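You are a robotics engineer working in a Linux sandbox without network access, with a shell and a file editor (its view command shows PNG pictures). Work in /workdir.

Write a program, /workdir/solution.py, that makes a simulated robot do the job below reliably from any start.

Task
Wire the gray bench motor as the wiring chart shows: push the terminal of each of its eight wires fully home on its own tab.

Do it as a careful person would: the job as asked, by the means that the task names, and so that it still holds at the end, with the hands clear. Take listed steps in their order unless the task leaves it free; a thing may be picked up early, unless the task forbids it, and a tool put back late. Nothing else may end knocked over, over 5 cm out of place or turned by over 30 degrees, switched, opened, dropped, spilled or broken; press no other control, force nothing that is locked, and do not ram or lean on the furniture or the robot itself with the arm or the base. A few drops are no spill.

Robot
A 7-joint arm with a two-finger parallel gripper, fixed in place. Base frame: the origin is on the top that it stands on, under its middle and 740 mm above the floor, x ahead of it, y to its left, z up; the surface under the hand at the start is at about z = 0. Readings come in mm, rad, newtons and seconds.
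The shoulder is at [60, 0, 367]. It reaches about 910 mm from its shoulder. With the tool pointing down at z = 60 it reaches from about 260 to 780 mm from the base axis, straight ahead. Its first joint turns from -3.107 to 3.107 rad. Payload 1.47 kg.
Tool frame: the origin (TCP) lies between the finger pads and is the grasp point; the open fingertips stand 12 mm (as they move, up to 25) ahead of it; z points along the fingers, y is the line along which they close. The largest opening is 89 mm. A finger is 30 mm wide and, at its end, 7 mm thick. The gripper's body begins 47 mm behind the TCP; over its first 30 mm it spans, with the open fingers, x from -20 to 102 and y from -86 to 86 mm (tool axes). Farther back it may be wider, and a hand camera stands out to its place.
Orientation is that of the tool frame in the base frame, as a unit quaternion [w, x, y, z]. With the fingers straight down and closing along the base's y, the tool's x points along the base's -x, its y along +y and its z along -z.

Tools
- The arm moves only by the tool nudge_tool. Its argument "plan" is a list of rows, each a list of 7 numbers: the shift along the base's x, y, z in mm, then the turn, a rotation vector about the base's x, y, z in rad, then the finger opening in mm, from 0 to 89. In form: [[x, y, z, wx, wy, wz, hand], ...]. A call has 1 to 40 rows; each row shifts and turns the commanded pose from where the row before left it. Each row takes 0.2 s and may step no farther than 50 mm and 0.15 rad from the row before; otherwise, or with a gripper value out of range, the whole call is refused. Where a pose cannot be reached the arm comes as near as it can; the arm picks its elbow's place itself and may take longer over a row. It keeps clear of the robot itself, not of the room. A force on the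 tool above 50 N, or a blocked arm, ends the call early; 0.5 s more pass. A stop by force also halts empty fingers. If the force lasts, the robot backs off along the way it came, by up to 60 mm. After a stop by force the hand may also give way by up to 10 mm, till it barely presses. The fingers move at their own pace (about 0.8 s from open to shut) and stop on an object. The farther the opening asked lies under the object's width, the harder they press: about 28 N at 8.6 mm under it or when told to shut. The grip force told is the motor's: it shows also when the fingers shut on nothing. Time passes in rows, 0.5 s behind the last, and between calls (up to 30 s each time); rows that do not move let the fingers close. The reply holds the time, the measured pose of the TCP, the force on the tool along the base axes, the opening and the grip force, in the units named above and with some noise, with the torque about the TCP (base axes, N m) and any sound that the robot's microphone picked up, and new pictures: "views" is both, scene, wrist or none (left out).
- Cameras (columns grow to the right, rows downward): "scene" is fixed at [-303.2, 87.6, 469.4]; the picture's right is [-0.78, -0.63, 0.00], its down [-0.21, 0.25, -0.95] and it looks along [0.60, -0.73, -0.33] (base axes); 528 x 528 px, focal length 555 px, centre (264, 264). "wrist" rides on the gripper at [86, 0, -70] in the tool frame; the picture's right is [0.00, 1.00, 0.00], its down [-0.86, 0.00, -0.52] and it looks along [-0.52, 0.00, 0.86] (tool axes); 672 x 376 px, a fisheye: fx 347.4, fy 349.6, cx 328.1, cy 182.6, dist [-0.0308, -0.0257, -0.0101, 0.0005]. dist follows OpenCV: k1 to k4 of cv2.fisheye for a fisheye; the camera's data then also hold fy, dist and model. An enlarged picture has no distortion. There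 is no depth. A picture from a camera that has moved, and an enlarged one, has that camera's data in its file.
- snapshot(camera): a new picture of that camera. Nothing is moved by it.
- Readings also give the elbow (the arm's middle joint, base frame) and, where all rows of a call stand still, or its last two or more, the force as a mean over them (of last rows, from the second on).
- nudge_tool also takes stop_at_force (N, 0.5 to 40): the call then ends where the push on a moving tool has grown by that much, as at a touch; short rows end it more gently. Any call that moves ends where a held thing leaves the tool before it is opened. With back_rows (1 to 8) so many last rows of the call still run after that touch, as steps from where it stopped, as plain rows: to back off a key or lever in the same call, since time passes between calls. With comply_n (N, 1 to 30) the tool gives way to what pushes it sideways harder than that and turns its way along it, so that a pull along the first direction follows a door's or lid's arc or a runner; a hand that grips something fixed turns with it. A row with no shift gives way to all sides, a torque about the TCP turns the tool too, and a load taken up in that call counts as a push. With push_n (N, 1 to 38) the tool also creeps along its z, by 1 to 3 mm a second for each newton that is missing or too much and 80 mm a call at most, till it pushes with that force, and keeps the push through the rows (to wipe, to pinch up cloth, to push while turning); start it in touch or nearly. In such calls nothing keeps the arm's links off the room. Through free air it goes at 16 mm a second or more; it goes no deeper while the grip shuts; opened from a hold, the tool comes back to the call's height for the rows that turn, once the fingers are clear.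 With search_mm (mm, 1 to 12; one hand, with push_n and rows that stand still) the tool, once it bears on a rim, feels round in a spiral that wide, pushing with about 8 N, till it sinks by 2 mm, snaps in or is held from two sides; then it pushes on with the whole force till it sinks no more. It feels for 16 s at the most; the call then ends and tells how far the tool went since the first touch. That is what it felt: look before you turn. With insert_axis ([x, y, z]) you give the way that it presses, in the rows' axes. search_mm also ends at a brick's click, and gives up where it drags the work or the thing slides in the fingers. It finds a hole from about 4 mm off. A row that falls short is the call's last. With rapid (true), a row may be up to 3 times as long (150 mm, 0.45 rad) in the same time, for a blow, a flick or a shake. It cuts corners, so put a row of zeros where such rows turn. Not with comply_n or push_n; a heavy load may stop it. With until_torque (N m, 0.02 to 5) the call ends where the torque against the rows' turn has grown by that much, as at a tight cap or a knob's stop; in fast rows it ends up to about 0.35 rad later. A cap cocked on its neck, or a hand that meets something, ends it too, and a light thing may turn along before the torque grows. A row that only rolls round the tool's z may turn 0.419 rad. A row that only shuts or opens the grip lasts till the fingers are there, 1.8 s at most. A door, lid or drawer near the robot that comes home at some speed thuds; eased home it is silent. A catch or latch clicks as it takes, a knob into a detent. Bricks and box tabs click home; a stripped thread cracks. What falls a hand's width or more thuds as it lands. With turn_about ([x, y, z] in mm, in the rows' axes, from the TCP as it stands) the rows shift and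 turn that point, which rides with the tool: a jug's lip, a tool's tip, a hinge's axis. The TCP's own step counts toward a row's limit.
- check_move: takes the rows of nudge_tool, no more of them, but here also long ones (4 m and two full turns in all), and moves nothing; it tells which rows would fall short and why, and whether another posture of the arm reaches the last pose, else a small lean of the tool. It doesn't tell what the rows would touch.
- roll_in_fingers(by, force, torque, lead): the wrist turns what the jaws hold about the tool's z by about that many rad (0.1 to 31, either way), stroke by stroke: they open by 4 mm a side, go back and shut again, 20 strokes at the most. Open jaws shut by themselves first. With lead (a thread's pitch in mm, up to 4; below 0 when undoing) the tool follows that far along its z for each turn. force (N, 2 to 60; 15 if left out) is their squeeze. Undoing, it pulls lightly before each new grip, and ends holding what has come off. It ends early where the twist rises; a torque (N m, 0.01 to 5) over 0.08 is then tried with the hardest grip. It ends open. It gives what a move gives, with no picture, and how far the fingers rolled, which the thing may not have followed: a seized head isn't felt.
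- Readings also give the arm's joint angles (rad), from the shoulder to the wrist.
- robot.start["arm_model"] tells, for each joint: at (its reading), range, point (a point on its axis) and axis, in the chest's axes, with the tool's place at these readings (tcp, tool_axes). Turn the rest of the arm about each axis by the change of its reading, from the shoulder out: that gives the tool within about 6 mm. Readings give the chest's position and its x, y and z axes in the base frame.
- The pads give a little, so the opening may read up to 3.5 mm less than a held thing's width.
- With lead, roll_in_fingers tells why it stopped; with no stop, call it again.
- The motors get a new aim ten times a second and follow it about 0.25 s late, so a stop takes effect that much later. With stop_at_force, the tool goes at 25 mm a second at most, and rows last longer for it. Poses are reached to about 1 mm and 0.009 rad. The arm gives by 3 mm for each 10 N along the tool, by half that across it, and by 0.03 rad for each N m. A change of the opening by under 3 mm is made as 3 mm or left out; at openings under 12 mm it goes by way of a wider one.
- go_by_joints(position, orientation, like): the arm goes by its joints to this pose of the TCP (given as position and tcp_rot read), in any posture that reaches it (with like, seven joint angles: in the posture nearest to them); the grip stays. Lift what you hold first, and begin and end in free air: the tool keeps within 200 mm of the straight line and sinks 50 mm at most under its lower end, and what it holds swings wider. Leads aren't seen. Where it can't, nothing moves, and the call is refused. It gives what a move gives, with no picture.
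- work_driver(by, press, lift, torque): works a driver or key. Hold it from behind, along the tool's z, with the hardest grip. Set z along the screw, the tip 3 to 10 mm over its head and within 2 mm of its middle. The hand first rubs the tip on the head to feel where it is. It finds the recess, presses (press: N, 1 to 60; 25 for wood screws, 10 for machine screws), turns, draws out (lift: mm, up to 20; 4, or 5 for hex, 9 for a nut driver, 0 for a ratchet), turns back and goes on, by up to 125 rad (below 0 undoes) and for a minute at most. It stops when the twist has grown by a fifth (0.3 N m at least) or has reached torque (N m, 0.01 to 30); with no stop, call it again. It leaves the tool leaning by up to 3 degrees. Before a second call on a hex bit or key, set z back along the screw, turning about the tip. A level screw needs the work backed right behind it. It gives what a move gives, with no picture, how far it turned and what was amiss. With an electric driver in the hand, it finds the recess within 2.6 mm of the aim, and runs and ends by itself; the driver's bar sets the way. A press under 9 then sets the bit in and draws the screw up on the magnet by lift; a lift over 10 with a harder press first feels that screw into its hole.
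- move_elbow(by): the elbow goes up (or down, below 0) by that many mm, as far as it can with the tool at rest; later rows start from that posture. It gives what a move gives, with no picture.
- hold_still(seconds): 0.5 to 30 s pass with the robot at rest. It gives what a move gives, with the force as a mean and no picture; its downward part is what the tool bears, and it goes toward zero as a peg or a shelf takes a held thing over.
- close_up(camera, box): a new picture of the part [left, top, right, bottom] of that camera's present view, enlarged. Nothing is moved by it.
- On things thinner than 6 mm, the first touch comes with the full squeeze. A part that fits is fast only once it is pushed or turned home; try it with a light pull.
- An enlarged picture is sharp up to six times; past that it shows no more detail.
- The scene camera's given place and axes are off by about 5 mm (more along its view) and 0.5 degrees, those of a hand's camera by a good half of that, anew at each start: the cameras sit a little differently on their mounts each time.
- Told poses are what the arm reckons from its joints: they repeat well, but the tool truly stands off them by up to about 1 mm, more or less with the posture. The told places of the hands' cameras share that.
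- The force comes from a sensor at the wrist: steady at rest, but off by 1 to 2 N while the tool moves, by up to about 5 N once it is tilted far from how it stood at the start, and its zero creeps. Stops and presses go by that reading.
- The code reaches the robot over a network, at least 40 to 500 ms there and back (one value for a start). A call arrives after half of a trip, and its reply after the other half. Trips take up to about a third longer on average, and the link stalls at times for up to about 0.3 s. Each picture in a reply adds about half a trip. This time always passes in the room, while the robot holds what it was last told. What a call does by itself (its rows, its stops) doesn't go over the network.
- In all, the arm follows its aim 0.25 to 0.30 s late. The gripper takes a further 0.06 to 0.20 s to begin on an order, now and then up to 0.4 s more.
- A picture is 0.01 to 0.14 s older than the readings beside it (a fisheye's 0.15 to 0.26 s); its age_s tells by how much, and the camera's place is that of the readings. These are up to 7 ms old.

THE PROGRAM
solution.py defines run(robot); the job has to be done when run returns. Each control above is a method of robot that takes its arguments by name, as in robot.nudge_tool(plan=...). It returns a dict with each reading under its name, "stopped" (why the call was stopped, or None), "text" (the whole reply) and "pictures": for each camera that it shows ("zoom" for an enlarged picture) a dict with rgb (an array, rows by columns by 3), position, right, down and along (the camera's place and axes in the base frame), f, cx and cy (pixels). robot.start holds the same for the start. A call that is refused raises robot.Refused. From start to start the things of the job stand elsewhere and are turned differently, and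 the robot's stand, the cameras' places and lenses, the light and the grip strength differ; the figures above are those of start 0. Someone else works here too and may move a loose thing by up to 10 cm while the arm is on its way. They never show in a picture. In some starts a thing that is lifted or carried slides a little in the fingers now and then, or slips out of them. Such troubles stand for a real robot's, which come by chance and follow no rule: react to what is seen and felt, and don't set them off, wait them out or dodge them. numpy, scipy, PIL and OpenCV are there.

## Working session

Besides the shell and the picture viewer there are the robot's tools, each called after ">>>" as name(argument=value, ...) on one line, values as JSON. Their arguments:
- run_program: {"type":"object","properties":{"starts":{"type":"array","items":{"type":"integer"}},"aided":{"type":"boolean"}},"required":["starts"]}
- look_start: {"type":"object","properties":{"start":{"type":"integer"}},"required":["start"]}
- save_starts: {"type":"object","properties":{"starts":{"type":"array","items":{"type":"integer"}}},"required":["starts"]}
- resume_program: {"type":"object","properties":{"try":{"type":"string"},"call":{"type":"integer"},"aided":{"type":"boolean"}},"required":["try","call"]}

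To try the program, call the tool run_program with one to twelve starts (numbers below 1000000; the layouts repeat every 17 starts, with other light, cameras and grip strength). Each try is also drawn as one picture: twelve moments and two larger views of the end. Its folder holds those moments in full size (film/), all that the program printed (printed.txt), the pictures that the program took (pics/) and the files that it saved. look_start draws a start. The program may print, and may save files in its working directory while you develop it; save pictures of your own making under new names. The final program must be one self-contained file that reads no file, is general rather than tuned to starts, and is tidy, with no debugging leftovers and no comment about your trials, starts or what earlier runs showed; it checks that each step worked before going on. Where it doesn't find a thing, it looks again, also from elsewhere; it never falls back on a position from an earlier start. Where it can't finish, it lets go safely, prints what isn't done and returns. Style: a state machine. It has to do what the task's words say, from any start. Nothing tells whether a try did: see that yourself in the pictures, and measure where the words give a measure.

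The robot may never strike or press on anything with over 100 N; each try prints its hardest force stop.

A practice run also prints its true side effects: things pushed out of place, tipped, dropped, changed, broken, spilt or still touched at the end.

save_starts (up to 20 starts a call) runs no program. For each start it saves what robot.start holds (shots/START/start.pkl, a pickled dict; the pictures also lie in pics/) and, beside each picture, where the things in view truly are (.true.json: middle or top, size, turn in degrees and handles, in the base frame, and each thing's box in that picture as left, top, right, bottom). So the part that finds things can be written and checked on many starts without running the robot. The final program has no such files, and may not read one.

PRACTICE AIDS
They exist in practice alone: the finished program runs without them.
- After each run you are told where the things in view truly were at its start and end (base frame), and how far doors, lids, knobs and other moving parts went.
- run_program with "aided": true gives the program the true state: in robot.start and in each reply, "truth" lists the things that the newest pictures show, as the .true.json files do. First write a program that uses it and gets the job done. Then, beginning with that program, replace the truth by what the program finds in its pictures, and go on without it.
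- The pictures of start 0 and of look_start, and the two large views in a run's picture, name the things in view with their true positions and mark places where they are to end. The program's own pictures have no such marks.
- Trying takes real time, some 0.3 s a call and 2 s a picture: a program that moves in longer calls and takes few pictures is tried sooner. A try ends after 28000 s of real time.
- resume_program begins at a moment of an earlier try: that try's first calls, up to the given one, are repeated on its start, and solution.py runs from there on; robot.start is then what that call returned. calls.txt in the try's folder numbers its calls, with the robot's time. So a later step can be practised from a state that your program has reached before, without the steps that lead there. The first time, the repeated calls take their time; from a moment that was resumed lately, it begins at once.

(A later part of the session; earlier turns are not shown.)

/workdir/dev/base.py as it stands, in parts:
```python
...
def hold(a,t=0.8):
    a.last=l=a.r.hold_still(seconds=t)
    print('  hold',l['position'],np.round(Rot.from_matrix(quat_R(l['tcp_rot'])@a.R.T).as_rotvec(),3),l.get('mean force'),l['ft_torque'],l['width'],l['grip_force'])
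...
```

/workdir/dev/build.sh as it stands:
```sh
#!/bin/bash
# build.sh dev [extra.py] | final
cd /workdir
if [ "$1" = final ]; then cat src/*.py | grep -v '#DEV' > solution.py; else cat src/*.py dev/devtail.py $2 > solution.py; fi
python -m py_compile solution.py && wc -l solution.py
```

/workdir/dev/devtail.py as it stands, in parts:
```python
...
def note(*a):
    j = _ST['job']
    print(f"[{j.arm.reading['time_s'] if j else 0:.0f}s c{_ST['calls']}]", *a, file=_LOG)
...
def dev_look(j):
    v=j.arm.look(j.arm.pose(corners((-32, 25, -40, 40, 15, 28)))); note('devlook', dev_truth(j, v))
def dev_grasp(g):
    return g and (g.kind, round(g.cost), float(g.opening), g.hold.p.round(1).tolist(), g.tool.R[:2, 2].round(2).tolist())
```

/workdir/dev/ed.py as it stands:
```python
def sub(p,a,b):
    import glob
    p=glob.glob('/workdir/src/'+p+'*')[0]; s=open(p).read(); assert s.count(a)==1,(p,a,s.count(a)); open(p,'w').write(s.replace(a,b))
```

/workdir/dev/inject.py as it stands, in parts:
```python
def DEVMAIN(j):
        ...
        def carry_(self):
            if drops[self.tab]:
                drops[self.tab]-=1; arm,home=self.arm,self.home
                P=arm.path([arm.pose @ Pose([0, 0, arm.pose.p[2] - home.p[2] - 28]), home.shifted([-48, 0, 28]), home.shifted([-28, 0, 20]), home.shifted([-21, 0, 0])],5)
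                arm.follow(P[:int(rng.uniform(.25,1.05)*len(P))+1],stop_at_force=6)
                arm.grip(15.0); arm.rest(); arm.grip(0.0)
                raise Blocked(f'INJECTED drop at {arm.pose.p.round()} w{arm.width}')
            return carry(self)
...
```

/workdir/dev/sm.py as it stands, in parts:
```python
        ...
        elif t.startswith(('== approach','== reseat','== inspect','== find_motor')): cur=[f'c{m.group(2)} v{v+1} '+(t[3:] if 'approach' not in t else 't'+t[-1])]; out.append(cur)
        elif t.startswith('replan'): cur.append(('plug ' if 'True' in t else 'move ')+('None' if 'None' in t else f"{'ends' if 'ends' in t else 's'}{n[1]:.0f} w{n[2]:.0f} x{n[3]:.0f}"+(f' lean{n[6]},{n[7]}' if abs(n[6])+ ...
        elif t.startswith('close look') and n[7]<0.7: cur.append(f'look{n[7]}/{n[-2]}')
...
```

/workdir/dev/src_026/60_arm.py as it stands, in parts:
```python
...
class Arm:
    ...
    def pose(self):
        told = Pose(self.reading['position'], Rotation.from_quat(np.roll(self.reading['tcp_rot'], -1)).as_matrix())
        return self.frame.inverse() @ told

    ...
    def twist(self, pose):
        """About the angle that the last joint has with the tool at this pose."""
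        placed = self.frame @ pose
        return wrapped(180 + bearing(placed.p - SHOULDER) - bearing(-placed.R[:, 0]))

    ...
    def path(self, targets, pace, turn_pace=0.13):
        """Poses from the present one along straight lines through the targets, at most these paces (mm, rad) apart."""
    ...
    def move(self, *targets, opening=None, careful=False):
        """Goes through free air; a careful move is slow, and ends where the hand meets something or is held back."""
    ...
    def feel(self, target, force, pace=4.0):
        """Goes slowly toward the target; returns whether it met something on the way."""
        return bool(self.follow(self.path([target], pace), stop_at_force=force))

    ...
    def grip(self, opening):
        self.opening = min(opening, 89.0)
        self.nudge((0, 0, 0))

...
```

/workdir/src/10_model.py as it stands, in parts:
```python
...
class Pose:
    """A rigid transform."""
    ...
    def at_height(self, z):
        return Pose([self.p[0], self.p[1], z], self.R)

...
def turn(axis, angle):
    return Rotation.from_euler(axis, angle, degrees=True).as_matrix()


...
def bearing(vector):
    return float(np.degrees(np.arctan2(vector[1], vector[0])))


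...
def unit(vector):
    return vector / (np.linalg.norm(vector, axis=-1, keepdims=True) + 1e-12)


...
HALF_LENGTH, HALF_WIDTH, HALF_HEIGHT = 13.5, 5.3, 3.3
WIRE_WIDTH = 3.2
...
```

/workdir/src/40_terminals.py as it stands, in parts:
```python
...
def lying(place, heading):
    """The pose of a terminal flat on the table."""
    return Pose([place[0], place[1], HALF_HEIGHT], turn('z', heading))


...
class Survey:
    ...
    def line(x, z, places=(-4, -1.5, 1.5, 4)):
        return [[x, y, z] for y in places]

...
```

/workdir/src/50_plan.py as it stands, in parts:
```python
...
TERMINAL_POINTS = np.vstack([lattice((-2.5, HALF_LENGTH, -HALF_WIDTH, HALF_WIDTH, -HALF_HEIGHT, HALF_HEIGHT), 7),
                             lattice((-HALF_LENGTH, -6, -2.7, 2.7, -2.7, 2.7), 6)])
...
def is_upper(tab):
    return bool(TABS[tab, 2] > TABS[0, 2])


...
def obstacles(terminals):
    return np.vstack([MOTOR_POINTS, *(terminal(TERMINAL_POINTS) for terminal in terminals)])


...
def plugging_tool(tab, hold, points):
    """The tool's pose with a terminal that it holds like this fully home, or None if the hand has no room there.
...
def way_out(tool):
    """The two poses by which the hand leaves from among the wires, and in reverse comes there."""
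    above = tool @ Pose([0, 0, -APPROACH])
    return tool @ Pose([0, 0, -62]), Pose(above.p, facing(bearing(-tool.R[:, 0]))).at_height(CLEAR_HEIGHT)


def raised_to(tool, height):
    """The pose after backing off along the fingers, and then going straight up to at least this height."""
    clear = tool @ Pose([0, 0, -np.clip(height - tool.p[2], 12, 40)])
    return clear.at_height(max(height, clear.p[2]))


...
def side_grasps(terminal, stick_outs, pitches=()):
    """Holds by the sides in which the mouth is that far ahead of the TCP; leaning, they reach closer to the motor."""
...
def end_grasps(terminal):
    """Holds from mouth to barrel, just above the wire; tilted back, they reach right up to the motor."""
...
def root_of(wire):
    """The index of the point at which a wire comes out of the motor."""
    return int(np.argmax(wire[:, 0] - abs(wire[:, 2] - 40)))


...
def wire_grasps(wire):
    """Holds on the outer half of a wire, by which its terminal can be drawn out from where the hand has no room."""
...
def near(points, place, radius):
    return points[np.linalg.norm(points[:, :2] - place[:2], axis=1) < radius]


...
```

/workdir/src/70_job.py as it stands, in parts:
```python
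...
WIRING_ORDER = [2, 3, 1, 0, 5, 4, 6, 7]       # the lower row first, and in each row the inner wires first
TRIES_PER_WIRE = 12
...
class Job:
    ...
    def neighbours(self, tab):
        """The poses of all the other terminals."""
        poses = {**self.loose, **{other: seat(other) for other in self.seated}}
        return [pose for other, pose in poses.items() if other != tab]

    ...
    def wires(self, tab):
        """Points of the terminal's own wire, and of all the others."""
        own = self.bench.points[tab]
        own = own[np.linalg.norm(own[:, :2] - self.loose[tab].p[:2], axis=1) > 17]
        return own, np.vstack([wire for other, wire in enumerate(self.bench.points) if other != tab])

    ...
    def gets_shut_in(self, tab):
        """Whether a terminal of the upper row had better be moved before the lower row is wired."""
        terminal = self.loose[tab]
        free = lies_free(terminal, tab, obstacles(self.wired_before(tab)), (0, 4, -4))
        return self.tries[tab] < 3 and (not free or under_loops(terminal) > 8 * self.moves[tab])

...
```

View /workdir/v/a.png

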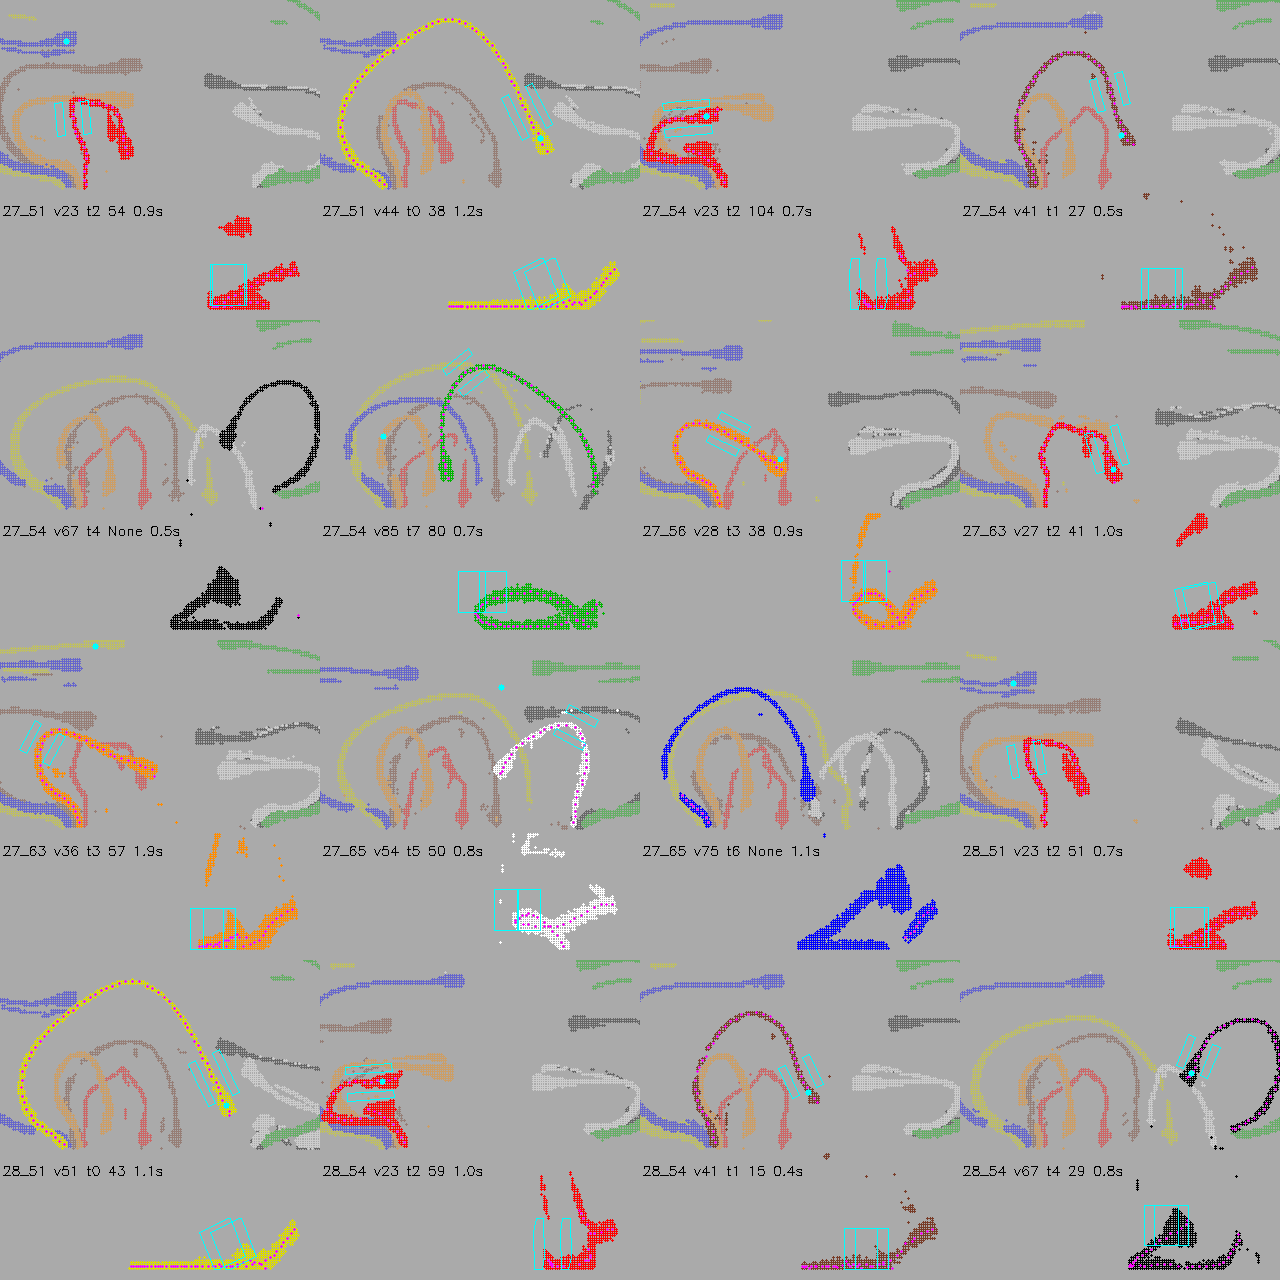

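```bash
cd /workdir; cat > /tmp/e5.py <<'EOF'
import sys; sys.path.insert(0,'/workdir/dev')
from ed import sub
sub('10',"import dijkstra\n","import connected_components, dijkstra\n")
sub('10',"WIRE_WIDTH = 3.2\n","")
sub('50','''    @property
    def width(self):
        return WIRE_WIDTH if self.kind == 'wire' else float(np.ptp(self.hold(TERMINAL_POINTS)[:, 1]))
''','''    def fits(self, width):
        """Whether fingers that stop at this width hold what they should."""
        if self.kind == 'wire':
            return 1.5 < width < 12
        return abs(width - np.ptp(self.hold(TERMINAL_POINTS)[:, 1])) < 2.2
''')
sub('50','''    steps = np.floor(dijkstra(tree.sparse_distance_matrix(tree, 20), indices=root_of(wire)) / 6)
''','''    links = tree.sparse_distance_matrix(tree, 14)
    parts = connected_components(links)[1]
    gaps = np.linalg.norm(wire - wire[root_of(wire)], axis=1)
    start = np.argmin(np.where(parts == np.bincount(parts).argmax(), gaps, np.inf))
    steps = np.floor(dijkstra(links, indices=start) / 6)
''')
sub('50','''    for step in range(5, min(len(line) * 2 // 3, 20)):
        along = unit(line[step - 2] - line[step + 2])
        terminal = Pose(line[step], turn('z', bearing(along))) @ Pose([6 * step - HALF_LENGTH, 0, 0])
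''','''    for step in range(6, min(len(line) // 2 + 2, 17)):
        along = unit(line[step - 2] - line[step + 2])
        terminal = lying(line[2], bearing(line[2] - line[step])).at_height(line[step, 2])
''')
sub('50',"3 * step + 0.6 * abs(tilt) + 30 * abs(along[2]))","4 * step + 0.6 * abs(tilt) + 30 * abs(along[2]))")

sub('70','''        own = self.bench.points[tab]
        own = own[np.linalg.norm(own[:, :2] - self.loose[tab].p[:2], axis=1) > 17]
        return own, np.vstack([wire for other, wire in enumerate(self.bench.points) if other != tab])
''','''        own = self.bench.points[tab]
        if tab in self.loose:
            own = own[np.linalg.norm(own[:, :2] - self.loose[tab].p[:2], axis=1) > 17]
        return own, np.vstack([wire for other, wire in enumerate(self.bench.points) if other != tab])
''')
sub('70','''    def best_grasp(self, tab, to_plug):
        """The best grasp for plugging a terminal in, or for just moving it; None if there is no room for any."""
        terminal, points = self.loose[tab], obstacles(self.neighbours(tab))
        if to_plug:
            grasps = list(side_grasps(terminal, (21.0, 25.5) if is_upper(tab) else (25.5,)))
        else:
            grasps = [*side_grasps(terminal, (18.0, 25.5, -4.0), (-32, -22, -12, 12, 22, 32)), *end_grasps(terminal)]
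        grasps = [grasp for grasp in grasps if abs(self.arm.twist(grasp.tool)) < 155]
        own, foreign = (near(wire, terminal.p, 70) for wire in self.wires(tab))
''','''    def possible_grasps(self, tab, purpose):
        terminal = self.loose.get(tab)
        if purpose == FETCH:
            return wire_grasps(self.bench.points[tab])
        if terminal is None:
            return []
        if purpose == PLUG:
            return side_grasps(terminal, (21.0, 25.5) if is_upper(tab) else (25.5,))
        return [*side_grasps(terminal, (18.0, 25.5, -4.0), (-32, -22, -12, 12, 22, 32)), *end_grasps(terminal)]

    def best_grasp(self, tab, purpose):
        """The best grasp for this purpose, or None if there is no room for any."""
        grasps = [grasp for grasp in self.possible_grasps(tab, purpose) if abs(self.arm.twist(grasp.tool)) < 155]
        if not grasps:
            return None
        points, middle = obstacles(self.neighbours(tab)), np.mean([grasp.tool.p for grasp in grasps], axis=0)
        own, foreign = (near(wire, middle, 70) for wire in self.wires(tab))
''')
sub('70',"(not to_plug or plugging_tool(tab, grasp.hold, points))","(purpose != PLUG or plugging_tool(tab, grasp.hold, points))")
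sub('70','''        tabs = [tab for tab in WIRING_ORDER if tab in self.loose and self.tries[tab] < TRIES_PER_WIRE]
        options = [(tab, False, 200) for tab in tabs if tab not in self.due and self.gets_shut_in(tab)]
        for limit, tab in itertools.product((170, 350, np.inf), [tab for tab in tabs if tab in self.due]):
''','''        tabs = [tab for tab in WIRING_ORDER if self.tries[tab] < TRIES_PER_WIRE]
        due = [tab for tab in tabs if tab in self.due]
        options = [(tab, MOVE, 200) for tab in tabs if tab in self.loose and tab not in due and self.gets_shut_in(tab)]
        for tab in self.carried.intersection(due):
            options += [(tab, PLUG, 130), (tab, MOVE, 90), (tab, FETCH, 300)]
        for limit, tab in itertools.product((170, 350, np.inf), due):
''')
sub('70','''            options += [(tab, True, limit + 120 * self.moves[tab]), (tab, False, limit + patience)]
        best_grasp = lru_cache(self.best_grasp)
        for tab, to_plug, limit in options:
            grasp = best_grasp(tab, to_plug)
            note('plan', tab, to_plug, limit, dev_grasp(grasp))  #DEV
            if grasp and grasp.cost < limit:
                self.tab, self.to_plug, self.grasp = tab, to_plug, grasp
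                return self.approach
''','''            options += [(tab, PLUG, limit + 120 * self.moves[tab]), (tab, MOVE, limit + patience),
                        (tab, FETCH, limit - 200)]
        best_grasp = lru_cache(self.best_grasp)
        for tab, purpose, limit in options:
            grasp = limit > 0 and best_grasp(tab, purpose)
            note('plan', tab, purpose, limit, dev_grasp(grasp))  #DEV
            if grasp and grasp.cost < limit:
                self.tab, self.purpose, self.grasp = tab, purpose, grasp
                return self.approach_wire if purpose == FETCH else self.approach
''')
sub('70','''        self.grasp = self.to_plug and self.best_grasp(tab, True)
        if not self.grasp:
            self.to_plug, self.grasp = False, self.best_grasp(tab, False)
        note('replan', tab, self.to_plug, dev_grasp(self.grasp))  #DEV
''','''        self.grasp = self.purpose == PLUG and self.best_grasp(tab, PLUG)
        if not self.grasp:
            self.purpose, self.grasp = MOVE, self.best_grasp(tab, MOVE)
        note('replan', tab, self.purpose == PLUG, dev_grasp(self.grasp))  #DEV
''')
sub('70','''    def part_wires(self):''','''    def approach_wire(self):
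        """Comes down to just above the place at which the chosen terminal's wire is to be pinched."""
        tool = self.grasp.tool
        self.tries[self.tab] += 1
        self.loose[self.tab] = tool @ self.grasp.hold
        note('replan', self.tab, False, dev_grasp(self.grasp))  #DEV
        low, high = way_out(tool)
        self.arm.move(high, opening=self.grasp.opening)
        self.arm.move(low, tool @ Pose([0, 0, -12]), careful=True)
        dev_look(self)  #DEV
        return self.pick

    def part_wires(self):''')
sub('70',"        if abs(arm.width - grasp.width) > 2.2:\n","        if not grasp.fits(arm.width):\n")
sub('70',"return self.lift if self.to_plug else self.set_down","return self.lift if self.purpose == PLUG else self.set_down")
sub('70',"unmoved = not self.to_plug and","unmoved = self.purpose != PLUG and")
sub('70',"self.grasp, self.to_plug, self.hold = self.grasps[tab], True,","self.grasp, self.purpose, self.hold = self.grasps[tab], PLUG,")
sub('70',"""        self.tab = self.grasp = self.hold = self.home = self.skew = None
        self.to_plug = True
""","""        self.tab = self.purpose = self.grasp = self.hold = self.home = self.skew = None
""")
sub('70',"TRIES_PER_WIRE = 12\n","PLUG, MOVE, FETCH = 'plug in', 'lay elsewhere', 'draw out by its wire'      # what a terminal is taken for\nTRIES_PER_WIRE = 12\n")
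sub('70',"if any(tab in self.loose for tab in self.due):","if any(tab in self.loose or tab in self.carried for tab in self.due):")
sub('70',"""                else:
                    state = self.set_down if self.holding and state != self.set_down else self.let_go
""","""                elif not self.holding or state == self.put_back:
                    state = self.let_go
                else:
                    state = self.put_back if state == self.set_down else self.set_down
""")
sub('70',"self.arm.width > self.arm.opening + 2.5","self.arm.width > self.arm.opening + 1.5")
sub('70',"""        self.carried.discard(self.tab)
        self.moves[self.tab] += 1
        self.failures[self.tab, 'sides'] = self.failures[self.tab, 'ends'] = 0
        return self.let_go
""",'''        if self.purpose != FETCH and self.holding:
            self.carried.discard(self.tab)
        self.moves[self.tab] += 1
        self.failures[self.tab, 'sides'] = self.failures[self.tab, 'ends'] = 0
        return self.let_go

    def put_back(self):
        """Returns to where the terminal was taken, which slackens whatever wire holds the hand back."""
        self.arm.feel(raised_to(self.grasp.tool, self.arm.pose.p[2]), 6)
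        self.arm.feel(self.grasp.tool, 4, 3)
        return self.let_go
''')
EOF
python /tmp/e5.py; sed -i "s/drops\[self.tab\]-=1; arm,home=self.arm,self.home/drops[self.tab]-=1; arm,home=self.arm,self.home; self.carried.add(self.tab)/" dev/inject.py; sed -i "s/{'ends' if 'ends' in t else 's'}/{'ends' if 'ends' in t else 'WIRE' if 'wire' in t else 's'}/" dev/sm.py; python dev/fish2.py 16 32
```

```text
(no output)
```

View /workdir/v/a.png

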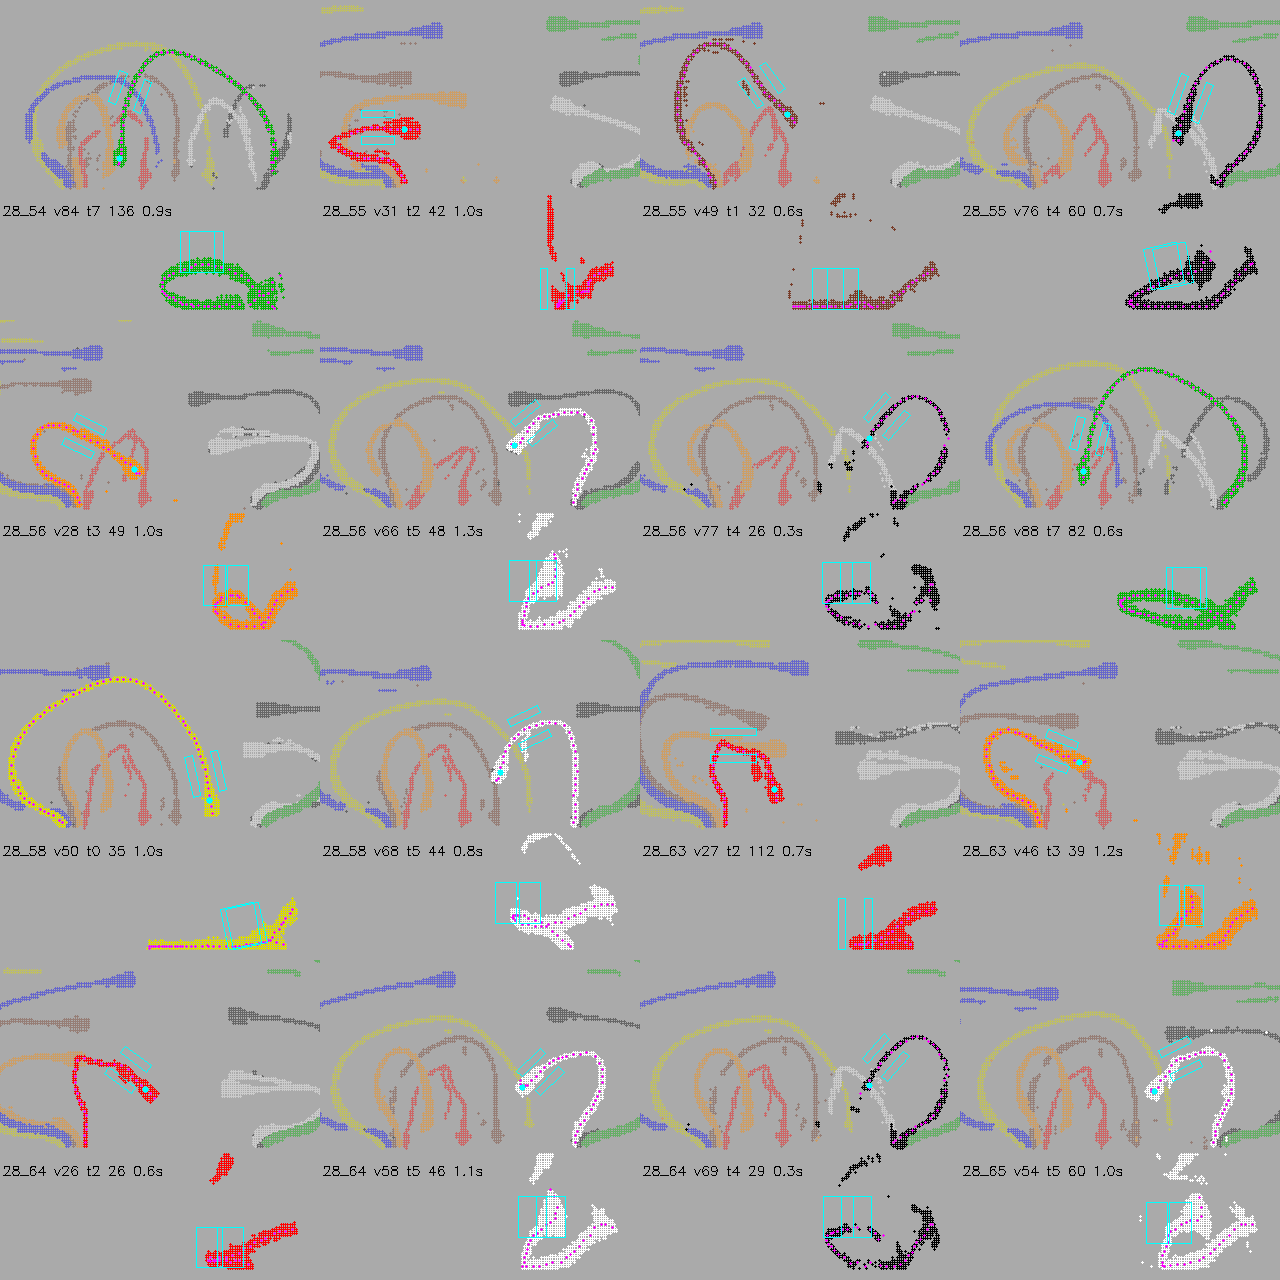

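```bash
cd /workdir; (echo "MODE=1"; cat dev/inject.py) > /tmp/inj.py; dev/build.sh dev /tmp/inj.py; grep -n "to_plug\|grasp.width" src/*.py
```

```text
1748 solution.py
```

>>> run_program(starts=[54,56,64,65,55,63], aided=true)

```text
start 54: the program ran to its end; ended at 2302 s after 1427 calls; force stops 0; side effects: none; picture: runs/029_start54/film.png
truly, at the start (base frame, mm): white motor wire middle [322.0, -443.0, 12.0]; white spade terminal middle [299.0, -493.0, 3.0], turned 179.0 degrees; black motor wire middle [298.0, -415.0, 9.0]; black spade terminal middle [243.0, -461.0, 3.0], turned -173.0 degrees; green motor wire middle [272.0, -396.0, 8.0]; green spade terminal middle [189.0, -453.0, 3.0], turned -173.0 degrees; red motor wire middle [329.0, -663.0, 16.0]; red spade terminal middle [302.0, -644.0, 3.0], turned 4.0 degrees; orange motor wire middle [312.0, -655.0, 10.0]; orange spade terminal middle [288.0, -595.0, 3.0], turned -8.0 degrees; brown motor wire middle [300.0, -694.0, 8.0]; brown spade terminal middle [247.0, -652.0, 3.0], turned 5.0 degrees; blue motor wire middle [279.0, -681.0, 8.0]; blue spade terminal middle [229.0, -589.0, 3.0], turned -3.0 degrees; yellow motor wire middle [255.0, -709.0, 6.0]; yellow spade terminal middle [152.0, -624.0, 3.0], turned 3.0 degrees
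truly, at the end (base frame, mm): white motor wire middle [310.0, -497.0, 60.0]; white spade terminal middle [346.0, -528.0, 98.0], turned -90.0 degrees; black motor wire middle [302.0, -465.0, 50.0]; black spade terminal middle [346.0, -498.0, 98.0], turned -90.0 degrees; green motor wire middle [279.0, -523.0, 9.0]; green spade terminal middle [323.0, -603.0, 7.0], turned -90.0 degrees; red motor wire middle [328.0, -596.0, 24.0]; red spade terminal middle [346.0, -571.0, 56.0], turned -90.0 degrees; orange motor wire middle [306.0, -620.0, 47.0]; orange spade terminal middle [344.0, -601.0, 57.0], turned -91.0 degrees; brown motor wire middle [298.0, -589.0, 23.0]; brown spade terminal middle [346.0, -541.0, 56.0], turned -90.0 degrees; blue motor wire middle [309.0, -615.0, 26.0]; blue spade terminal middle [345.0, -558.0, 98.0], turned -90.0 degrees; yellow motor wire middle [280.0, -599.0, 17.0]; yellow spade terminal middle [346.0, -511.0, 56.0], turned -90.0 degrees
Stopping: no way was found to take a terminal
Not sure: the terminal on the LINE tab was not seen to be fully home.
Not sure: the terminal on the NEUT tab was not seen to be fully home.
Not sure: the terminal on the LINK tab was not seen to be fully home.
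Not done: the GND tab has no wire.

start 56: the program ran to its end; ended at 2507 s after 1249 calls; force stops 0; side effects: none; picture: runs/029_start56/film.png
truly, at the start (base frame, mm): white motor wire middle [320.0, -346.0, 12.0]; white spade terminal middle [302.0, -396.0, 3.0], turned -174.0 degrees; black motor wire middle [296.0, -340.0, 9.0]; black spade terminal middle [258.0, -416.0, 3.0], turned -178.0 degrees; green motor wire middle [276.0, -297.0, 8.0]; green spade terminal middle [196.0, -358.0, 3.0], turned 173.0 degrees; red motor wire middle [324.0, -561.0, 16.0]; red spade terminal middle [300.0, -552.0, 3.0], turned -6.0 degrees; orange motor wire middle [318.0, -559.0, 10.0]; orange spade terminal middle [279.0, -502.0, 3.0], turned 5.0 degrees; brown motor wire middle [298.0, -587.0, 9.0]; brown spade terminal middle [246.0, -533.0, 3.0], turned -2.0 degrees; blue motor wire middle [279.0, -596.0, 7.0]; blue spade terminal middle [217.0, -522.0, 3.0], turned 2.0 degrees; yellow motor wire middle [260.0, -597.0, 6.0]; yellow spade terminal middle [180.0, -495.0, 3.0], turned -7.0 degrees
truly, at the end (base frame, mm): white motor wire middle [317.0, -403.0, 49.0]; white spade terminal middle [346.0, -428.0, 98.0], turned -90.0 degrees; black motor wire middle [305.0, -356.0, 15.0]; black spade terminal middle [334.0, -410.0, 10.0], turned -115.0 degrees; green motor wire middle [282.0, -407.0, 15.0]; green spade terminal middle [331.0, -496.0, 6.0], turned -101.0 degrees; red motor wire middle [325.0, -492.0, 25.0]; red spade terminal middle [346.0, -471.0, 56.0], turned -92.0 degrees; orange motor wire middle [317.0, -522.0, 19.0]; orange spade terminal middle [346.0, -501.0, 55.0], turned -91.0 degrees; brown motor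 wire middle [297.0, -492.0, 22.0]; brown spade terminal middle [346.0, -441.0, 56.0], turned -90.0 degrees; blue motor wire middle [307.0, -514.0, 26.0]; blue spade terminal middle [345.0, -458.0, 98.0], turned -90.0 degrees; yellow motor wire middle [279.0, -500.0, 16.0]; yellow spade terminal middle [346.0, -411.0, 56.0], turned -90.0 degrees
Stopping: no way was found to take a terminal
Not done: the LINE tab has no wire.
Not sure: the terminal on the NEUT tab was not seen to be fully home.
Not sure: the terminal on the LINK tab was not seen to be fully home.
Not done: the GND tab has no wire.

start 64: the program ran to its end; ended at 1612 s after 894 calls; force stops 0; side effects: none; picture: runs/029_start64/film.png
truly, at the start (base frame, mm): white motor wire middle [275.0, -340.0, 12.0]; white spade terminal middle [255.0, -385.0, 3.0], turned -180.0 degrees; black motor wire middle [246.0, -323.0, 9.0]; black spade terminal middle [186.0, -380.0, 3.0], turned 175.0 degrees; green motor wire middle [213.0, -314.0, 8.0]; green spade terminal middle [120.0, -386.0, 3.0], turned -172.0 degrees; red motor wire middle [278.0, -553.0, 14.0]; red spade terminal middle [257.0, -519.0, 3.0], turned 4.0 degrees; orange motor wire middle [265.0, -574.0, 10.0]; orange spade terminal middle [226.0, -538.0, 3.0], turned -3.0 degrees; brown motor wire middle [248.0, -588.0, 8.0]; brown spade terminal middle [194.0, -537.0, 3.0], turned 1.0 degrees; blue motor wire middle [232.0, -584.0, 7.0]; blue spade terminal middle [174.0, -494.0, 3.0], turned -1.0 degrees; yellow motor wire middle [208.0, -607.0, 6.0]; yellow spade terminal middle [115.0, -517.0, 3.0], turned -1.0 degrees
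truly, at the end (base frame, mm): white motor wire middle [264.0, -404.0, 53.0]; white spade terminal middle [296.0, -428.0, 98.0], turned -90.0 degrees; black motor wire middle [254.0, -359.0, 19.0]; black spade terminal middle [286.0, -405.0, 12.0], turned -91.0 degrees; green motor wire middle [245.0, -403.0, 46.0]; green spade terminal middle [296.0, -490.0, 98.0], turned -90.0 degrees; red motor wire middle [265.0, -499.0, 41.0]; red spade terminal middle [296.0, -471.0, 56.0], turned -90.0 degrees; orange motor wire middle [256.0, -527.0, 34.0]; orange spade terminal middle [296.0, -501.0, 56.0], turned -90.0 degrees; brown motor wire middle [247.0, -492.0, 24.0]; brown spade terminal middle [296.0, -441.0, 56.0], turned -90.0 degrees; blue motor wire middle [244.0, -522.0, 36.0]; blue spade terminal middle [296.0, -458.0, 98.0], turned -90.0 degrees; yellow motor wire middle [228.0, -497.0, 17.0]; yellow spade terminal middle [296.0, -411.0, 56.0], turned -90.0 degrees
Stopping: no way was found to take a terminal
Not done: the LINE tab has no wire.
Not sure: the terminal on the NEUT tab was not seen to be fully home.
Not sure: the terminal on the LINK tab was not seen to be fully home.
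Not sure: the terminal on the GND tab was not seen to be fully home.

start 65: the program ran to its end; ended at 1430 s after 899 calls; force stops 0; side effects: none; picture: runs/029_start65/film.png
truly, at the start (base frame, mm): white motor wire middle [331.0, -341.0, 12.0]; white spade terminal middle [325.0, -389.0, 3.0], turned -180.0 degrees; black motor wire middle [298.0, -331.0, 9.0]; black spade terminal middle [253.0, -400.0, 3.0], turned -175.0 degrees; green motor wire middle [277.0, -312.0, 8.0]; green spade terminal middle [212.0, -393.0, 3.0], turned -179.0 degrees; red motor wire middle [318.0, -538.0, 13.0]; red spade terminal middle [311.0, -493.0, 3.0], turned -8.0 degrees; orange motor wire middle [312.0, -564.0, 10.0]; orange spade terminal middle [281.0, -514.0, 3.0], turned -3.0 degrees; brown motor wire middle [295.0, -571.0, 8.0]; brown spade terminal middle [248.0, -499.0, 3.0], turned 5.0 degrees; blue motor wire middle [278.0, -598.0, 7.0]; blue spade terminal middle [217.0, -527.0, 3.0], turned -2.0 degrees; yellow motor wire middle [263.0, -622.0, 6.0]; yellow spade terminal middle [184.0, -547.0, 3.0], turned -5.0 degrees
truly, at the end (base frame, mm): white motor wire middle [311.0, -398.0, 59.0]; white spade terminal middle [346.0, -428.0, 98.0], turned -90.0 degrees; black motor wire middle [302.0, -378.0, 43.0]; black spade terminal middle [346.0, -398.0, 98.0], turned -90.0 degrees; green motor wire middle [300.0, -419.0, 31.0]; green spade terminal middle [346.0, -490.0, 98.0], turned -90.0 degrees; red motor wire middle [326.0, -497.0, 32.0]; red spade terminal middle [346.0, -471.0, 57.0], turned -90.0 degrees; orange motor wire middle [306.0, -525.0, 31.0]; orange spade terminal middle [346.0, -501.0, 56.0],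 turned -90.0 degrees; brown motor wire middle [302.0, -487.0, 18.0]; brown spade terminal middle [346.0, -441.0, 56.0], turned -90.0 degrees; blue motor wire middle [285.0, -532.0, 8.0]; blue spade terminal middle [325.0, -452.0, 5.0], turned -74.0 degrees; yellow motor wire middle [284.0, -503.0, 15.0]; yellow spade terminal middle [346.0, -411.0, 56.0], turned -90.0 degrees
Stopping: no way was found to take a terminal
Not sure: the terminal on the LINE tab was not seen to be fully home.
Not sure: the terminal on the NEUT tab was not seen to be fully home.
Not done: the LINK tab has no wire.
Not sure: the terminal on the GND tab was not seen to be fully home.

start 55: the program ran to its end; ended at 1600 s after 984 calls; force stops 0; side effects: none; picture: runs/029_start55/film.png
truly, at the start (base frame, mm): white motor wire middle [258.0, -361.0, 12.0]; white spade terminal middle [231.0, -422.0, 3.0], turned 178.0 degrees; black motor wire middle [252.0, -317.0, 9.0]; black spade terminal middle [208.0, -370.0, 3.0], turned -173.0 degrees; green motor wire middle [226.0, -306.0, 8.0]; green spade terminal middle [159.0, -380.0, 3.0], turned 179.0 degrees; red motor wire middle [293.0, -564.0, 22.0]; red spade terminal middle [284.0, -538.0, 3.0], turned 4.0 degrees; orange motor wire middle [260.0, -549.0, 10.0]; orange spade terminal middle [227.0, -483.0, 3.0], turned -6.0 degrees; brown motor wire middle [250.0, -587.0, 8.0]; brown spade terminal middle [208.0, -535.0, 3.0], turned 2.0 degrees; blue motor wire middle [230.0, -589.0, 7.0]; blue spade terminal middle [166.0, -504.0, 3.0], turned 4.0 degrees; yellow motor wire middle [203.0, -600.0, 6.0]; yellow spade terminal middle [104.0, -506.0, 3.0], turned -2.0 degrees
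truly, at the end (base frame, mm): white motor wire middle [265.0, -403.0, 52.0]; white spade terminal middle [296.0, -428.0, 98.0], turned -89.0 degrees; black motor wire middle [241.0, -360.0, 15.0]; black spade terminal middle [262.0, -406.0, 36.0], turned -104.0 degrees; green motor wire middle [242.0, -416.0, 42.0]; green spade terminal middle [296.0, -490.0, 98.0], turned -90.0 degrees; red motor wire middle [268.0, -496.0, 42.0]; red spade terminal middle [296.0, -471.0, 56.0], turned -90.0 degrees; orange motor wire middle [265.0, -531.0, 24.0]; orange spade terminal middle [296.0, -501.0, 56.0], turned -90.0 degrees; brown motor wire middle [246.0, -496.0, 29.0]; brown spade terminal middle [296.0, -441.0, 56.0], turned -90.0 degrees; blue motor wire middle [247.0, -523.0, 35.0]; blue spade terminal middle [296.0, -458.0, 98.0], turned -90.0 degrees; yellow motor wire middle [231.0, -499.0, 16.0]; yellow spade terminal middle [296.0, -411.0, 56.0], turned -90.0 degrees
Stopping: no way was found to take a terminal
Not done: the LINE tab has no wire.
Not sure: the terminal on the NEUT tab was not seen to be fully home.
Not sure: the terminal on the LINK tab was not seen to be fully home.
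Not sure: the terminal on the GND tab was not seen to be fully home.

start 63: the program ran to its end; ended at 1269 s after 781 calls; force stops 0; side effects: none; picture: runs/029_start63/film.png
truly, at the start (base frame, mm): white motor wire middle [274.0, -391.0, 12.0]; white spade terminal middle [255.0, -438.0, 3.0], turned -175.0 degrees; black motor wire middle [255.0, -386.0, 9.0]; black spade terminal middle [225.0, -459.0, 3.0], turned 175.0 degrees; green motor wire middle [223.0, -361.0, 8.0]; green spade terminal middle [139.0, -438.0, 3.0], turned 173.0 degrees; red motor wire middle [274.0, -590.0, 13.0]; red spade terminal middle [272.0, -547.0, 3.0], turned -3.0 degrees; orange motor wire middle [256.0, -596.0, 10.0]; orange spade terminal middle [236.0, -530.0, 3.0], turned -1.0 degrees; brown motor wire middle [249.0, -635.0, 8.0]; brown spade terminal middle [207.0, -580.0, 3.0], turned -8.0 degrees; blue motor wire middle [229.0, -638.0, 7.0]; blue spade terminal middle [171.0, -553.0, 3.0], turned -6.0 degrees; yellow motor wire middle [213.0, -650.0, 6.0]; yellow spade terminal middle [137.0, -549.0, 3.0], turned 0.0 degrees
truly, at the end (base frame, mm): white motor wire middle [274.0, -391.0, 12.0]; white spade terminal middle [255.0, -438.0, 3.0], turned -175.0 degrees; black motor wire middle [255.0, -386.0, 9.0]; black spade terminal middle [225.0, -459.0, 3.0], turned 175.0 degrees; green motor wire middle [223.0, -361.0, 8.0]; green spade terminal middle [139.0, -438.0, 3.0], turned 173.0 degrees; red motor wire middle [263.0, -589.0, 15.0]; red spade terminal middle [245.0, -551.0, 6.0], turned -32.0 degrees; orange motor wire middle [260.0, -573.0, 24.0]; orange spade terminal middle [296.0, -551.0, 56.0], turned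 -90.0 degrees; brown motor wire middle [246.0, -547.0, 27.0]; brown spade terminal middle [296.0, -491.0, 56.0], turned -90.0 degrees; blue motor wire middle [228.0, -646.0, 7.0]; blue spade terminal middle [153.0, -574.0, 3.0], turned 0.0 degrees; yellow motor wire middle [235.0, -559.0, 17.0]; yellow spade terminal middle [296.0, -461.0, 56.0], turned -90.0 degrees
Stopping: no way was found to take a terminal
Not sure: the terminal on the START tab was not seen to be fully home.
Not sure: the terminal on the COM tab was not seen to be fully home.
Not done: the RUN tab has no wire.
Not sure: the terminal on the CAP tab was not seen to be fully home.
Not done: the LINE tab has no wire.
Not done: the NEUT tab has no wire.
Not done: the LINK tab has no wire.
Not done: the GND tab has no wire.
```

```bash
cd /workdir; python dev/sm.py '029_start63' | cut -c1-160 | head -8; awk '/== approach_wire/{f=1} f' runs/029_start55/log.txt | cut -c1-150 | head -16; for s in 54 56 64 65 55 63; do grep -A14 "== approach_wire" runs/029_start$s/log.txt | grep " n1 w0 " | sed 's/.*\] \([0-9.-]* [0-9.]*\) j.*/\1/' | tr '\n' ';'; echo; done
```

```text
# 029_start63
c1 v1 find_motor None E
c60 v15 t6 move s1 w17 x-4 rest-148,-90
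c91 v19 t2 move ends68 w35 x10 lean0.31,-0.01 rest-58,-72 E
c121 v23 t2 plug s17 w17 x-12 lean0.07,0.02 BLOCKED INJECTED drop at [-50. -15. 85.] w0.0
c157 v28 t2 move WIRE134 w17 x-46 lean-0.03,-0.41
c184 v32 t2 move WIRE224 w17 x-45 lean-0.03,-0.41 E
c212 v36 t2 look0.55/0.83 move s170 w14 x-12 lean0.11,-0.29 down-1.09 rest-46,-66
[852s c538] == approach_wire 4
[852s c538] replan 4 False ('wire', 73, 17.0, [-64.9, 17.5, 18.2], [0.0, 0.0])
   c539 n7 w17 [-104.5   71.9  184.7] yaw-37.9 tilt0.4 F [ 0.6 -0.2 -0.7] 17.3 0.1 j0.0,0.0,0.6,2.6  
   c540 n27 w17 [-104.1   73.3   55.5] yaw-37.9 tilt-0.2 F [ 0.6 -0.4 -0.3] 17.3 0.1 j0.0,-0.0,0.3,2.6  
[872s c542] view 79
[872s c542] devlook ('TRUE', array([-59.67,  13.24,  20.99]), 86)
[872s c542] == pick 4
   c544 n7 w17 [-104.8   73.4   42.8] yaw-37.9 tilt0.2 F [ 0.9  0.1 -0.5] 17.3 0.0 j0.0,-0.0,0.2,2.6  
[875s c544] down [ 0.21  0.4  -0.44]
   c545 n1 w22 [-104.7   73.5   42.8] yaw-37.9 tilt0.2 F [ 0.9  0.  -0.5] 22.1 0.0 j0.0,-0.0,0.2,2.6  
[876s c545] == let_go 4
   c546 n1 w22 [-104.7   73.5   42.8] yaw-37.9 tilt0.2 F [ 0.9  0.  -0.6] 22.1 0.0 j0.0,-0.0,0.2,2.6  
[877s c546] == withdraw 4
   c548 n13 w22 [-104.8   73.2  105.6] yaw-37.9 tilt0.2 F [ 0.6 -0.3 -0.2] 22.1 0.1 j0.0,0.0,0.4,2.6  
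   c549 n3 w22 [-105.8   73.3  185.1] yaw-37.9 tilt0.2 F [ 0.4  0.2 -0.2] 22.1 0.0 j-0.0,0.0,0.6,2.6  
[882s c549] == survey 4
```

```bash
cd /workdir; python - <<'EOF'
import sys; sys.path.insert(0,'/workdir/dev')
from ed import sub
sub('70',"arm.grip(0.0 if grasp.kind == 'sides' else 2 * HALF_LENGTH - 5)","arm.grip(2 * HALF_LENGTH - 5 if grasp.kind == 'ends' else 0.0)")
EOF
dev/build.sh dev /tmp/inj.py; rm -f runs/029*/v*.pkl; df -h /workdir | tail -1
```

```text
1748 solution.py
/dev/vda        252G   11G   71G  14% /
```

>>> run_program(starts=[54,56,64,65], aided=true)

```text
start 54: the program ran to its end; ended at 1942 s after 1132 calls; force stops 0; side effects: none; picture: runs/030_start54/film.png
truly, at the start (base frame, mm): white motor wire middle [322.0, -443.0, 12.0]; white spade terminal middle [299.0, -493.0, 3.0], turned 179.0 degrees; black motor wire middle [298.0, -415.0, 9.0]; black spade terminal middle [243.0, -461.0, 3.0], turned -173.0 degrees; green motor wire middle [272.0, -396.0, 8.0]; green spade terminal middle [189.0, -453.0, 3.0], turned -173.0 degrees; red motor wire middle [329.0, -663.0, 16.0]; red spade terminal middle [302.0, -644.0, 3.0], turned 4.0 degrees; orange motor wire middle [312.0, -655.0, 10.0]; orange spade terminal middle [288.0, -595.0, 3.0], turned -8.0 degrees; brown motor wire middle [300.0, -694.0, 8.0]; brown spade terminal middle [247.0, -652.0, 3.0], turned 5.0 degrees; blue motor wire middle [279.0, -681.0, 8.0]; blue spade terminal middle [229.0, -589.0, 3.0], turned -3.0 degrees; yellow motor wire middle [255.0, -709.0, 6.0]; yellow spade terminal middle [152.0, -624.0, 3.0], turned 3.0 degrees
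truly, at the end (base frame, mm): white motor wire middle [310.0, -500.0, 67.0]; white spade terminal middle [346.0, -528.0, 98.0], turned -90.0 degrees; black motor wire middle [301.0, -465.0, 52.0]; black spade terminal middle [346.0, -498.0, 98.0], turned -90.0 degrees; green motor wire middle [306.0, -536.0, 50.0]; green spade terminal middle [346.0, -590.0, 98.0], turned -90.0 degrees; red motor wire middle [315.0, -593.0, 44.0]; red spade terminal middle [345.0, -571.0, 56.0], turned -88.0 degrees; orange motor wire middle [309.0, -630.0, 34.0]; orange spade terminal middle [346.0, -601.0, 56.0], turned -90.0 degrees; brown motor wire middle [299.0, -589.0, 22.0]; brown spade terminal middle [346.0, -541.0, 56.0], turned -90.0 degrees; blue motor wire middle [301.0, -614.0, 29.0]; blue spade terminal middle [345.0, -558.0, 98.0], turned -89.0 degrees; yellow motor wire middle [277.0, -595.0, 16.0]; yellow spade terminal middle [346.0, -511.0, 56.0], turned -90.0 degrees
All eight terminals are home.

start 56: the program ran to its end; ended at 1880 s after 931 calls; force stops 0; side effects: none; picture: runs/030_start56/film.png
truly, at the start (base frame, mm): white motor wire middle [320.0, -346.0, 12.0]; white spade terminal middle [302.0, -396.0, 3.0], turned -174.0 degrees; black motor wire middle [296.0, -340.0, 9.0]; black spade terminal middle [258.0, -416.0, 3.0], turned -178.0 degrees; green motor wire middle [276.0, -297.0, 8.0]; green spade terminal middle [196.0, -358.0, 3.0], turned 173.0 degrees; red motor wire middle [324.0, -561.0, 16.0]; red spade terminal middle [300.0, -552.0, 3.0], turned -6.0 degrees; orange motor wire middle [318.0, -559.0, 10.0]; orange spade terminal middle [279.0, -502.0, 3.0], turned 5.0 degrees; brown motor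 wire middle [298.0, -587.0, 9.0]; brown spade terminal middle [246.0, -533.0, 3.0], turned -2.0 degrees; blue motor wire middle [279.0, -596.0, 7.0]; blue spade terminal middle [217.0, -522.0, 3.0], turned 2.0 degrees; yellow motor wire middle [260.0, -597.0, 6.0]; yellow spade terminal middle [180.0, -495.0, 3.0], turned -7.0 degrees
truly, at the end (base frame, mm): white motor wire middle [311.0, -397.0, 59.0]; white spade terminal middle [346.0, -428.0, 98.0], turned -90.0 degrees; black motor wire middle [304.0, -373.0, 39.0]; black spade terminal middle [346.0, -398.0, 98.0], turned -91.0 degrees; green motor wire middle [294.0, -431.0, 36.0]; green spade terminal middle [346.0, -490.0, 98.0], turned -90.0 degrees; red motor wire middle [315.0, -493.0, 48.0]; red spade terminal middle [346.0, -471.0, 56.0], turned -90.0 degrees; orange motor wire middle [305.0, -523.0, 35.0]; orange spade terminal middle [346.0, -501.0, 56.0], turned -90.0 degrees; brown motor wire middle [296.0, -493.0, 27.0]; brown spade terminal middle [346.0, -441.0, 56.0], turned -90.0 degrees; blue motor wire middle [297.0, -522.0, 36.0]; blue spade terminal middle [346.0, -458.0, 98.0], turned -90.0 degrees; yellow motor wire middle [287.0, -500.0, 13.0]; yellow spade terminal middle [346.0, -411.0, 56.0], turned -90.0 degrees
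All eight terminals are home.

start 64: the program ran to its end; ended at 1706 s after 907 calls; force stops 0; side effects: none; picture: runs/030_start64/film.png
truly, at the start (base frame, mm): white motor wire middle [275.0, -340.0, 12.0]; white spade terminal middle [255.0, -385.0, 3.0], turned -180.0 degrees; black motor wire middle [246.0, -323.0, 9.0]; black spade terminal middle [186.0, -380.0, 3.0], turned 175.0 degrees; green motor wire middle [213.0, -314.0, 8.0]; green spade terminal middle [120.0, -386.0, 3.0], turned -172.0 degrees; red motor wire middle [278.0, -553.0, 14.0]; red spade terminal middle [257.0, -519.0, 3.0], turned 4.0 degrees; orange motor wire middle [265.0, -574.0, 10.0]; orange spade terminal middle [226.0, -538.0, 3.0], turned -3.0 degrees; brown motor wire middle [248.0, -588.0, 8.0]; brown spade terminal middle [194.0, -537.0, 3.0], turned 1.0 degrees; blue motor wire middle [232.0, -584.0, 7.0]; blue spade terminal middle [174.0, -494.0, 3.0], turned -1.0 degrees; yellow motor wire middle [208.0, -607.0, 6.0]; yellow spade terminal middle [115.0, -517.0, 3.0], turned -1.0 degrees
truly, at the end (base frame, mm): white motor wire middle [263.0, -402.0, 54.0]; white spade terminal middle [296.0, -428.0, 98.0], turned -90.0 degrees; black motor wire middle [250.0, -353.0, 19.0]; black spade terminal middle [279.0, -401.0, 27.0], turned -106.0 degrees; green motor wire middle [244.0, -406.0, 45.0]; green spade terminal middle [296.0, -490.0, 98.0], turned -90.0 degrees; red motor wire middle [265.0, -499.0, 41.0]; red spade terminal middle [296.0, -471.0, 56.0], turned -90.0 degrees; orange motor wire middle [256.0, -527.0, 34.0]; orange spade terminal middle [296.0, -501.0, 56.0], turned -90.0 degrees; brown motor wire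 middle [247.0, -492.0, 23.0]; brown spade terminal middle [296.0, -441.0, 56.0], turned -90.0 degrees; blue motor wire middle [244.0, -521.0, 35.0]; blue spade terminal middle [296.0, -458.0, 98.0], turned -90.0 degrees; yellow motor wire middle [228.0, -496.0, 17.0]; yellow spade terminal middle [296.0, -411.0, 56.0], turned -90.0 degrees
Stopping: no way was found to take a terminal
Not done: the LINE tab has no wire.
Not sure: the terminal on the NEUT tab was not seen to be fully home.
Not sure: the terminal on the LINK tab was not seen to be fully home.
Not sure: the terminal on the GND tab was not seen to be fully home.

start 65: the program ran to its end; ended at 1349 s after 830 calls; force stops 0; side effects: none; picture: runs/030_start65/film.png
truly, at the start (base frame, mm): white motor wire middle [331.0, -341.0, 12.0]; white spade terminal middle [325.0, -389.0, 3.0], turned -180.0 degrees; black motor wire middle [298.0, -331.0, 9.0]; black spade terminal middle [253.0, -400.0, 3.0], turned -175.0 degrees; green motor wire middle [277.0, -312.0, 8.0]; green spade terminal middle [212.0, -393.0, 3.0], turned -179.0 degrees; red motor wire middle [318.0, -538.0, 13.0]; red spade terminal middle [311.0, -493.0, 3.0], turned -8.0 degrees; orange motor wire middle [312.0, -564.0, 10.0]; orange spade terminal middle [281.0, -514.0, 3.0], turned -3.0 degrees; brown motor wire middle [295.0, -571.0, 8.0]; brown spade terminal middle [248.0, -499.0, 3.0], turned 5.0 degrees; blue motor wire middle [278.0, -598.0, 7.0]; blue spade terminal middle [217.0, -527.0, 3.0], turned -2.0 degrees; yellow motor wire middle [263.0, -622.0, 6.0]; yellow spade terminal middle [184.0, -547.0, 3.0], turned -5.0 degrees
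truly, at the end (base frame, mm): white motor wire middle [311.0, -402.0, 63.0]; white spade terminal middle [346.0, -428.0, 98.0], turned -90.0 degrees; black motor wire middle [302.0, -374.0, 44.0]; black spade terminal middle [346.0, -398.0, 98.0], turned -90.0 degrees; green motor wire middle [294.0, -413.0, 37.0]; green spade terminal middle [346.0, -490.0, 98.0], turned -90.0 degrees; red motor wire middle [318.0, -498.0, 34.0]; red spade terminal middle [346.0, -471.0, 56.0], turned -90.0 degrees; orange motor wire middle [306.0, -526.0, 33.0]; orange spade terminal middle [346.0, -501.0, 56.0], turned -90.0 degrees; brown motor wire middle [299.0, -495.0, 21.0]; brown spade terminal middle [346.0, -441.0, 56.0], turned -90.0 degrees; blue motor wire middle [295.0, -518.0, 35.0]; blue spade terminal middle [346.0, -458.0, 98.0], turned -90.0 degrees; yellow motor wire middle [280.0, -493.0, 16.0]; yellow spade terminal middle [346.0, -411.0, 56.0], turned -90.0 degrees
All eight terminals are home.
```

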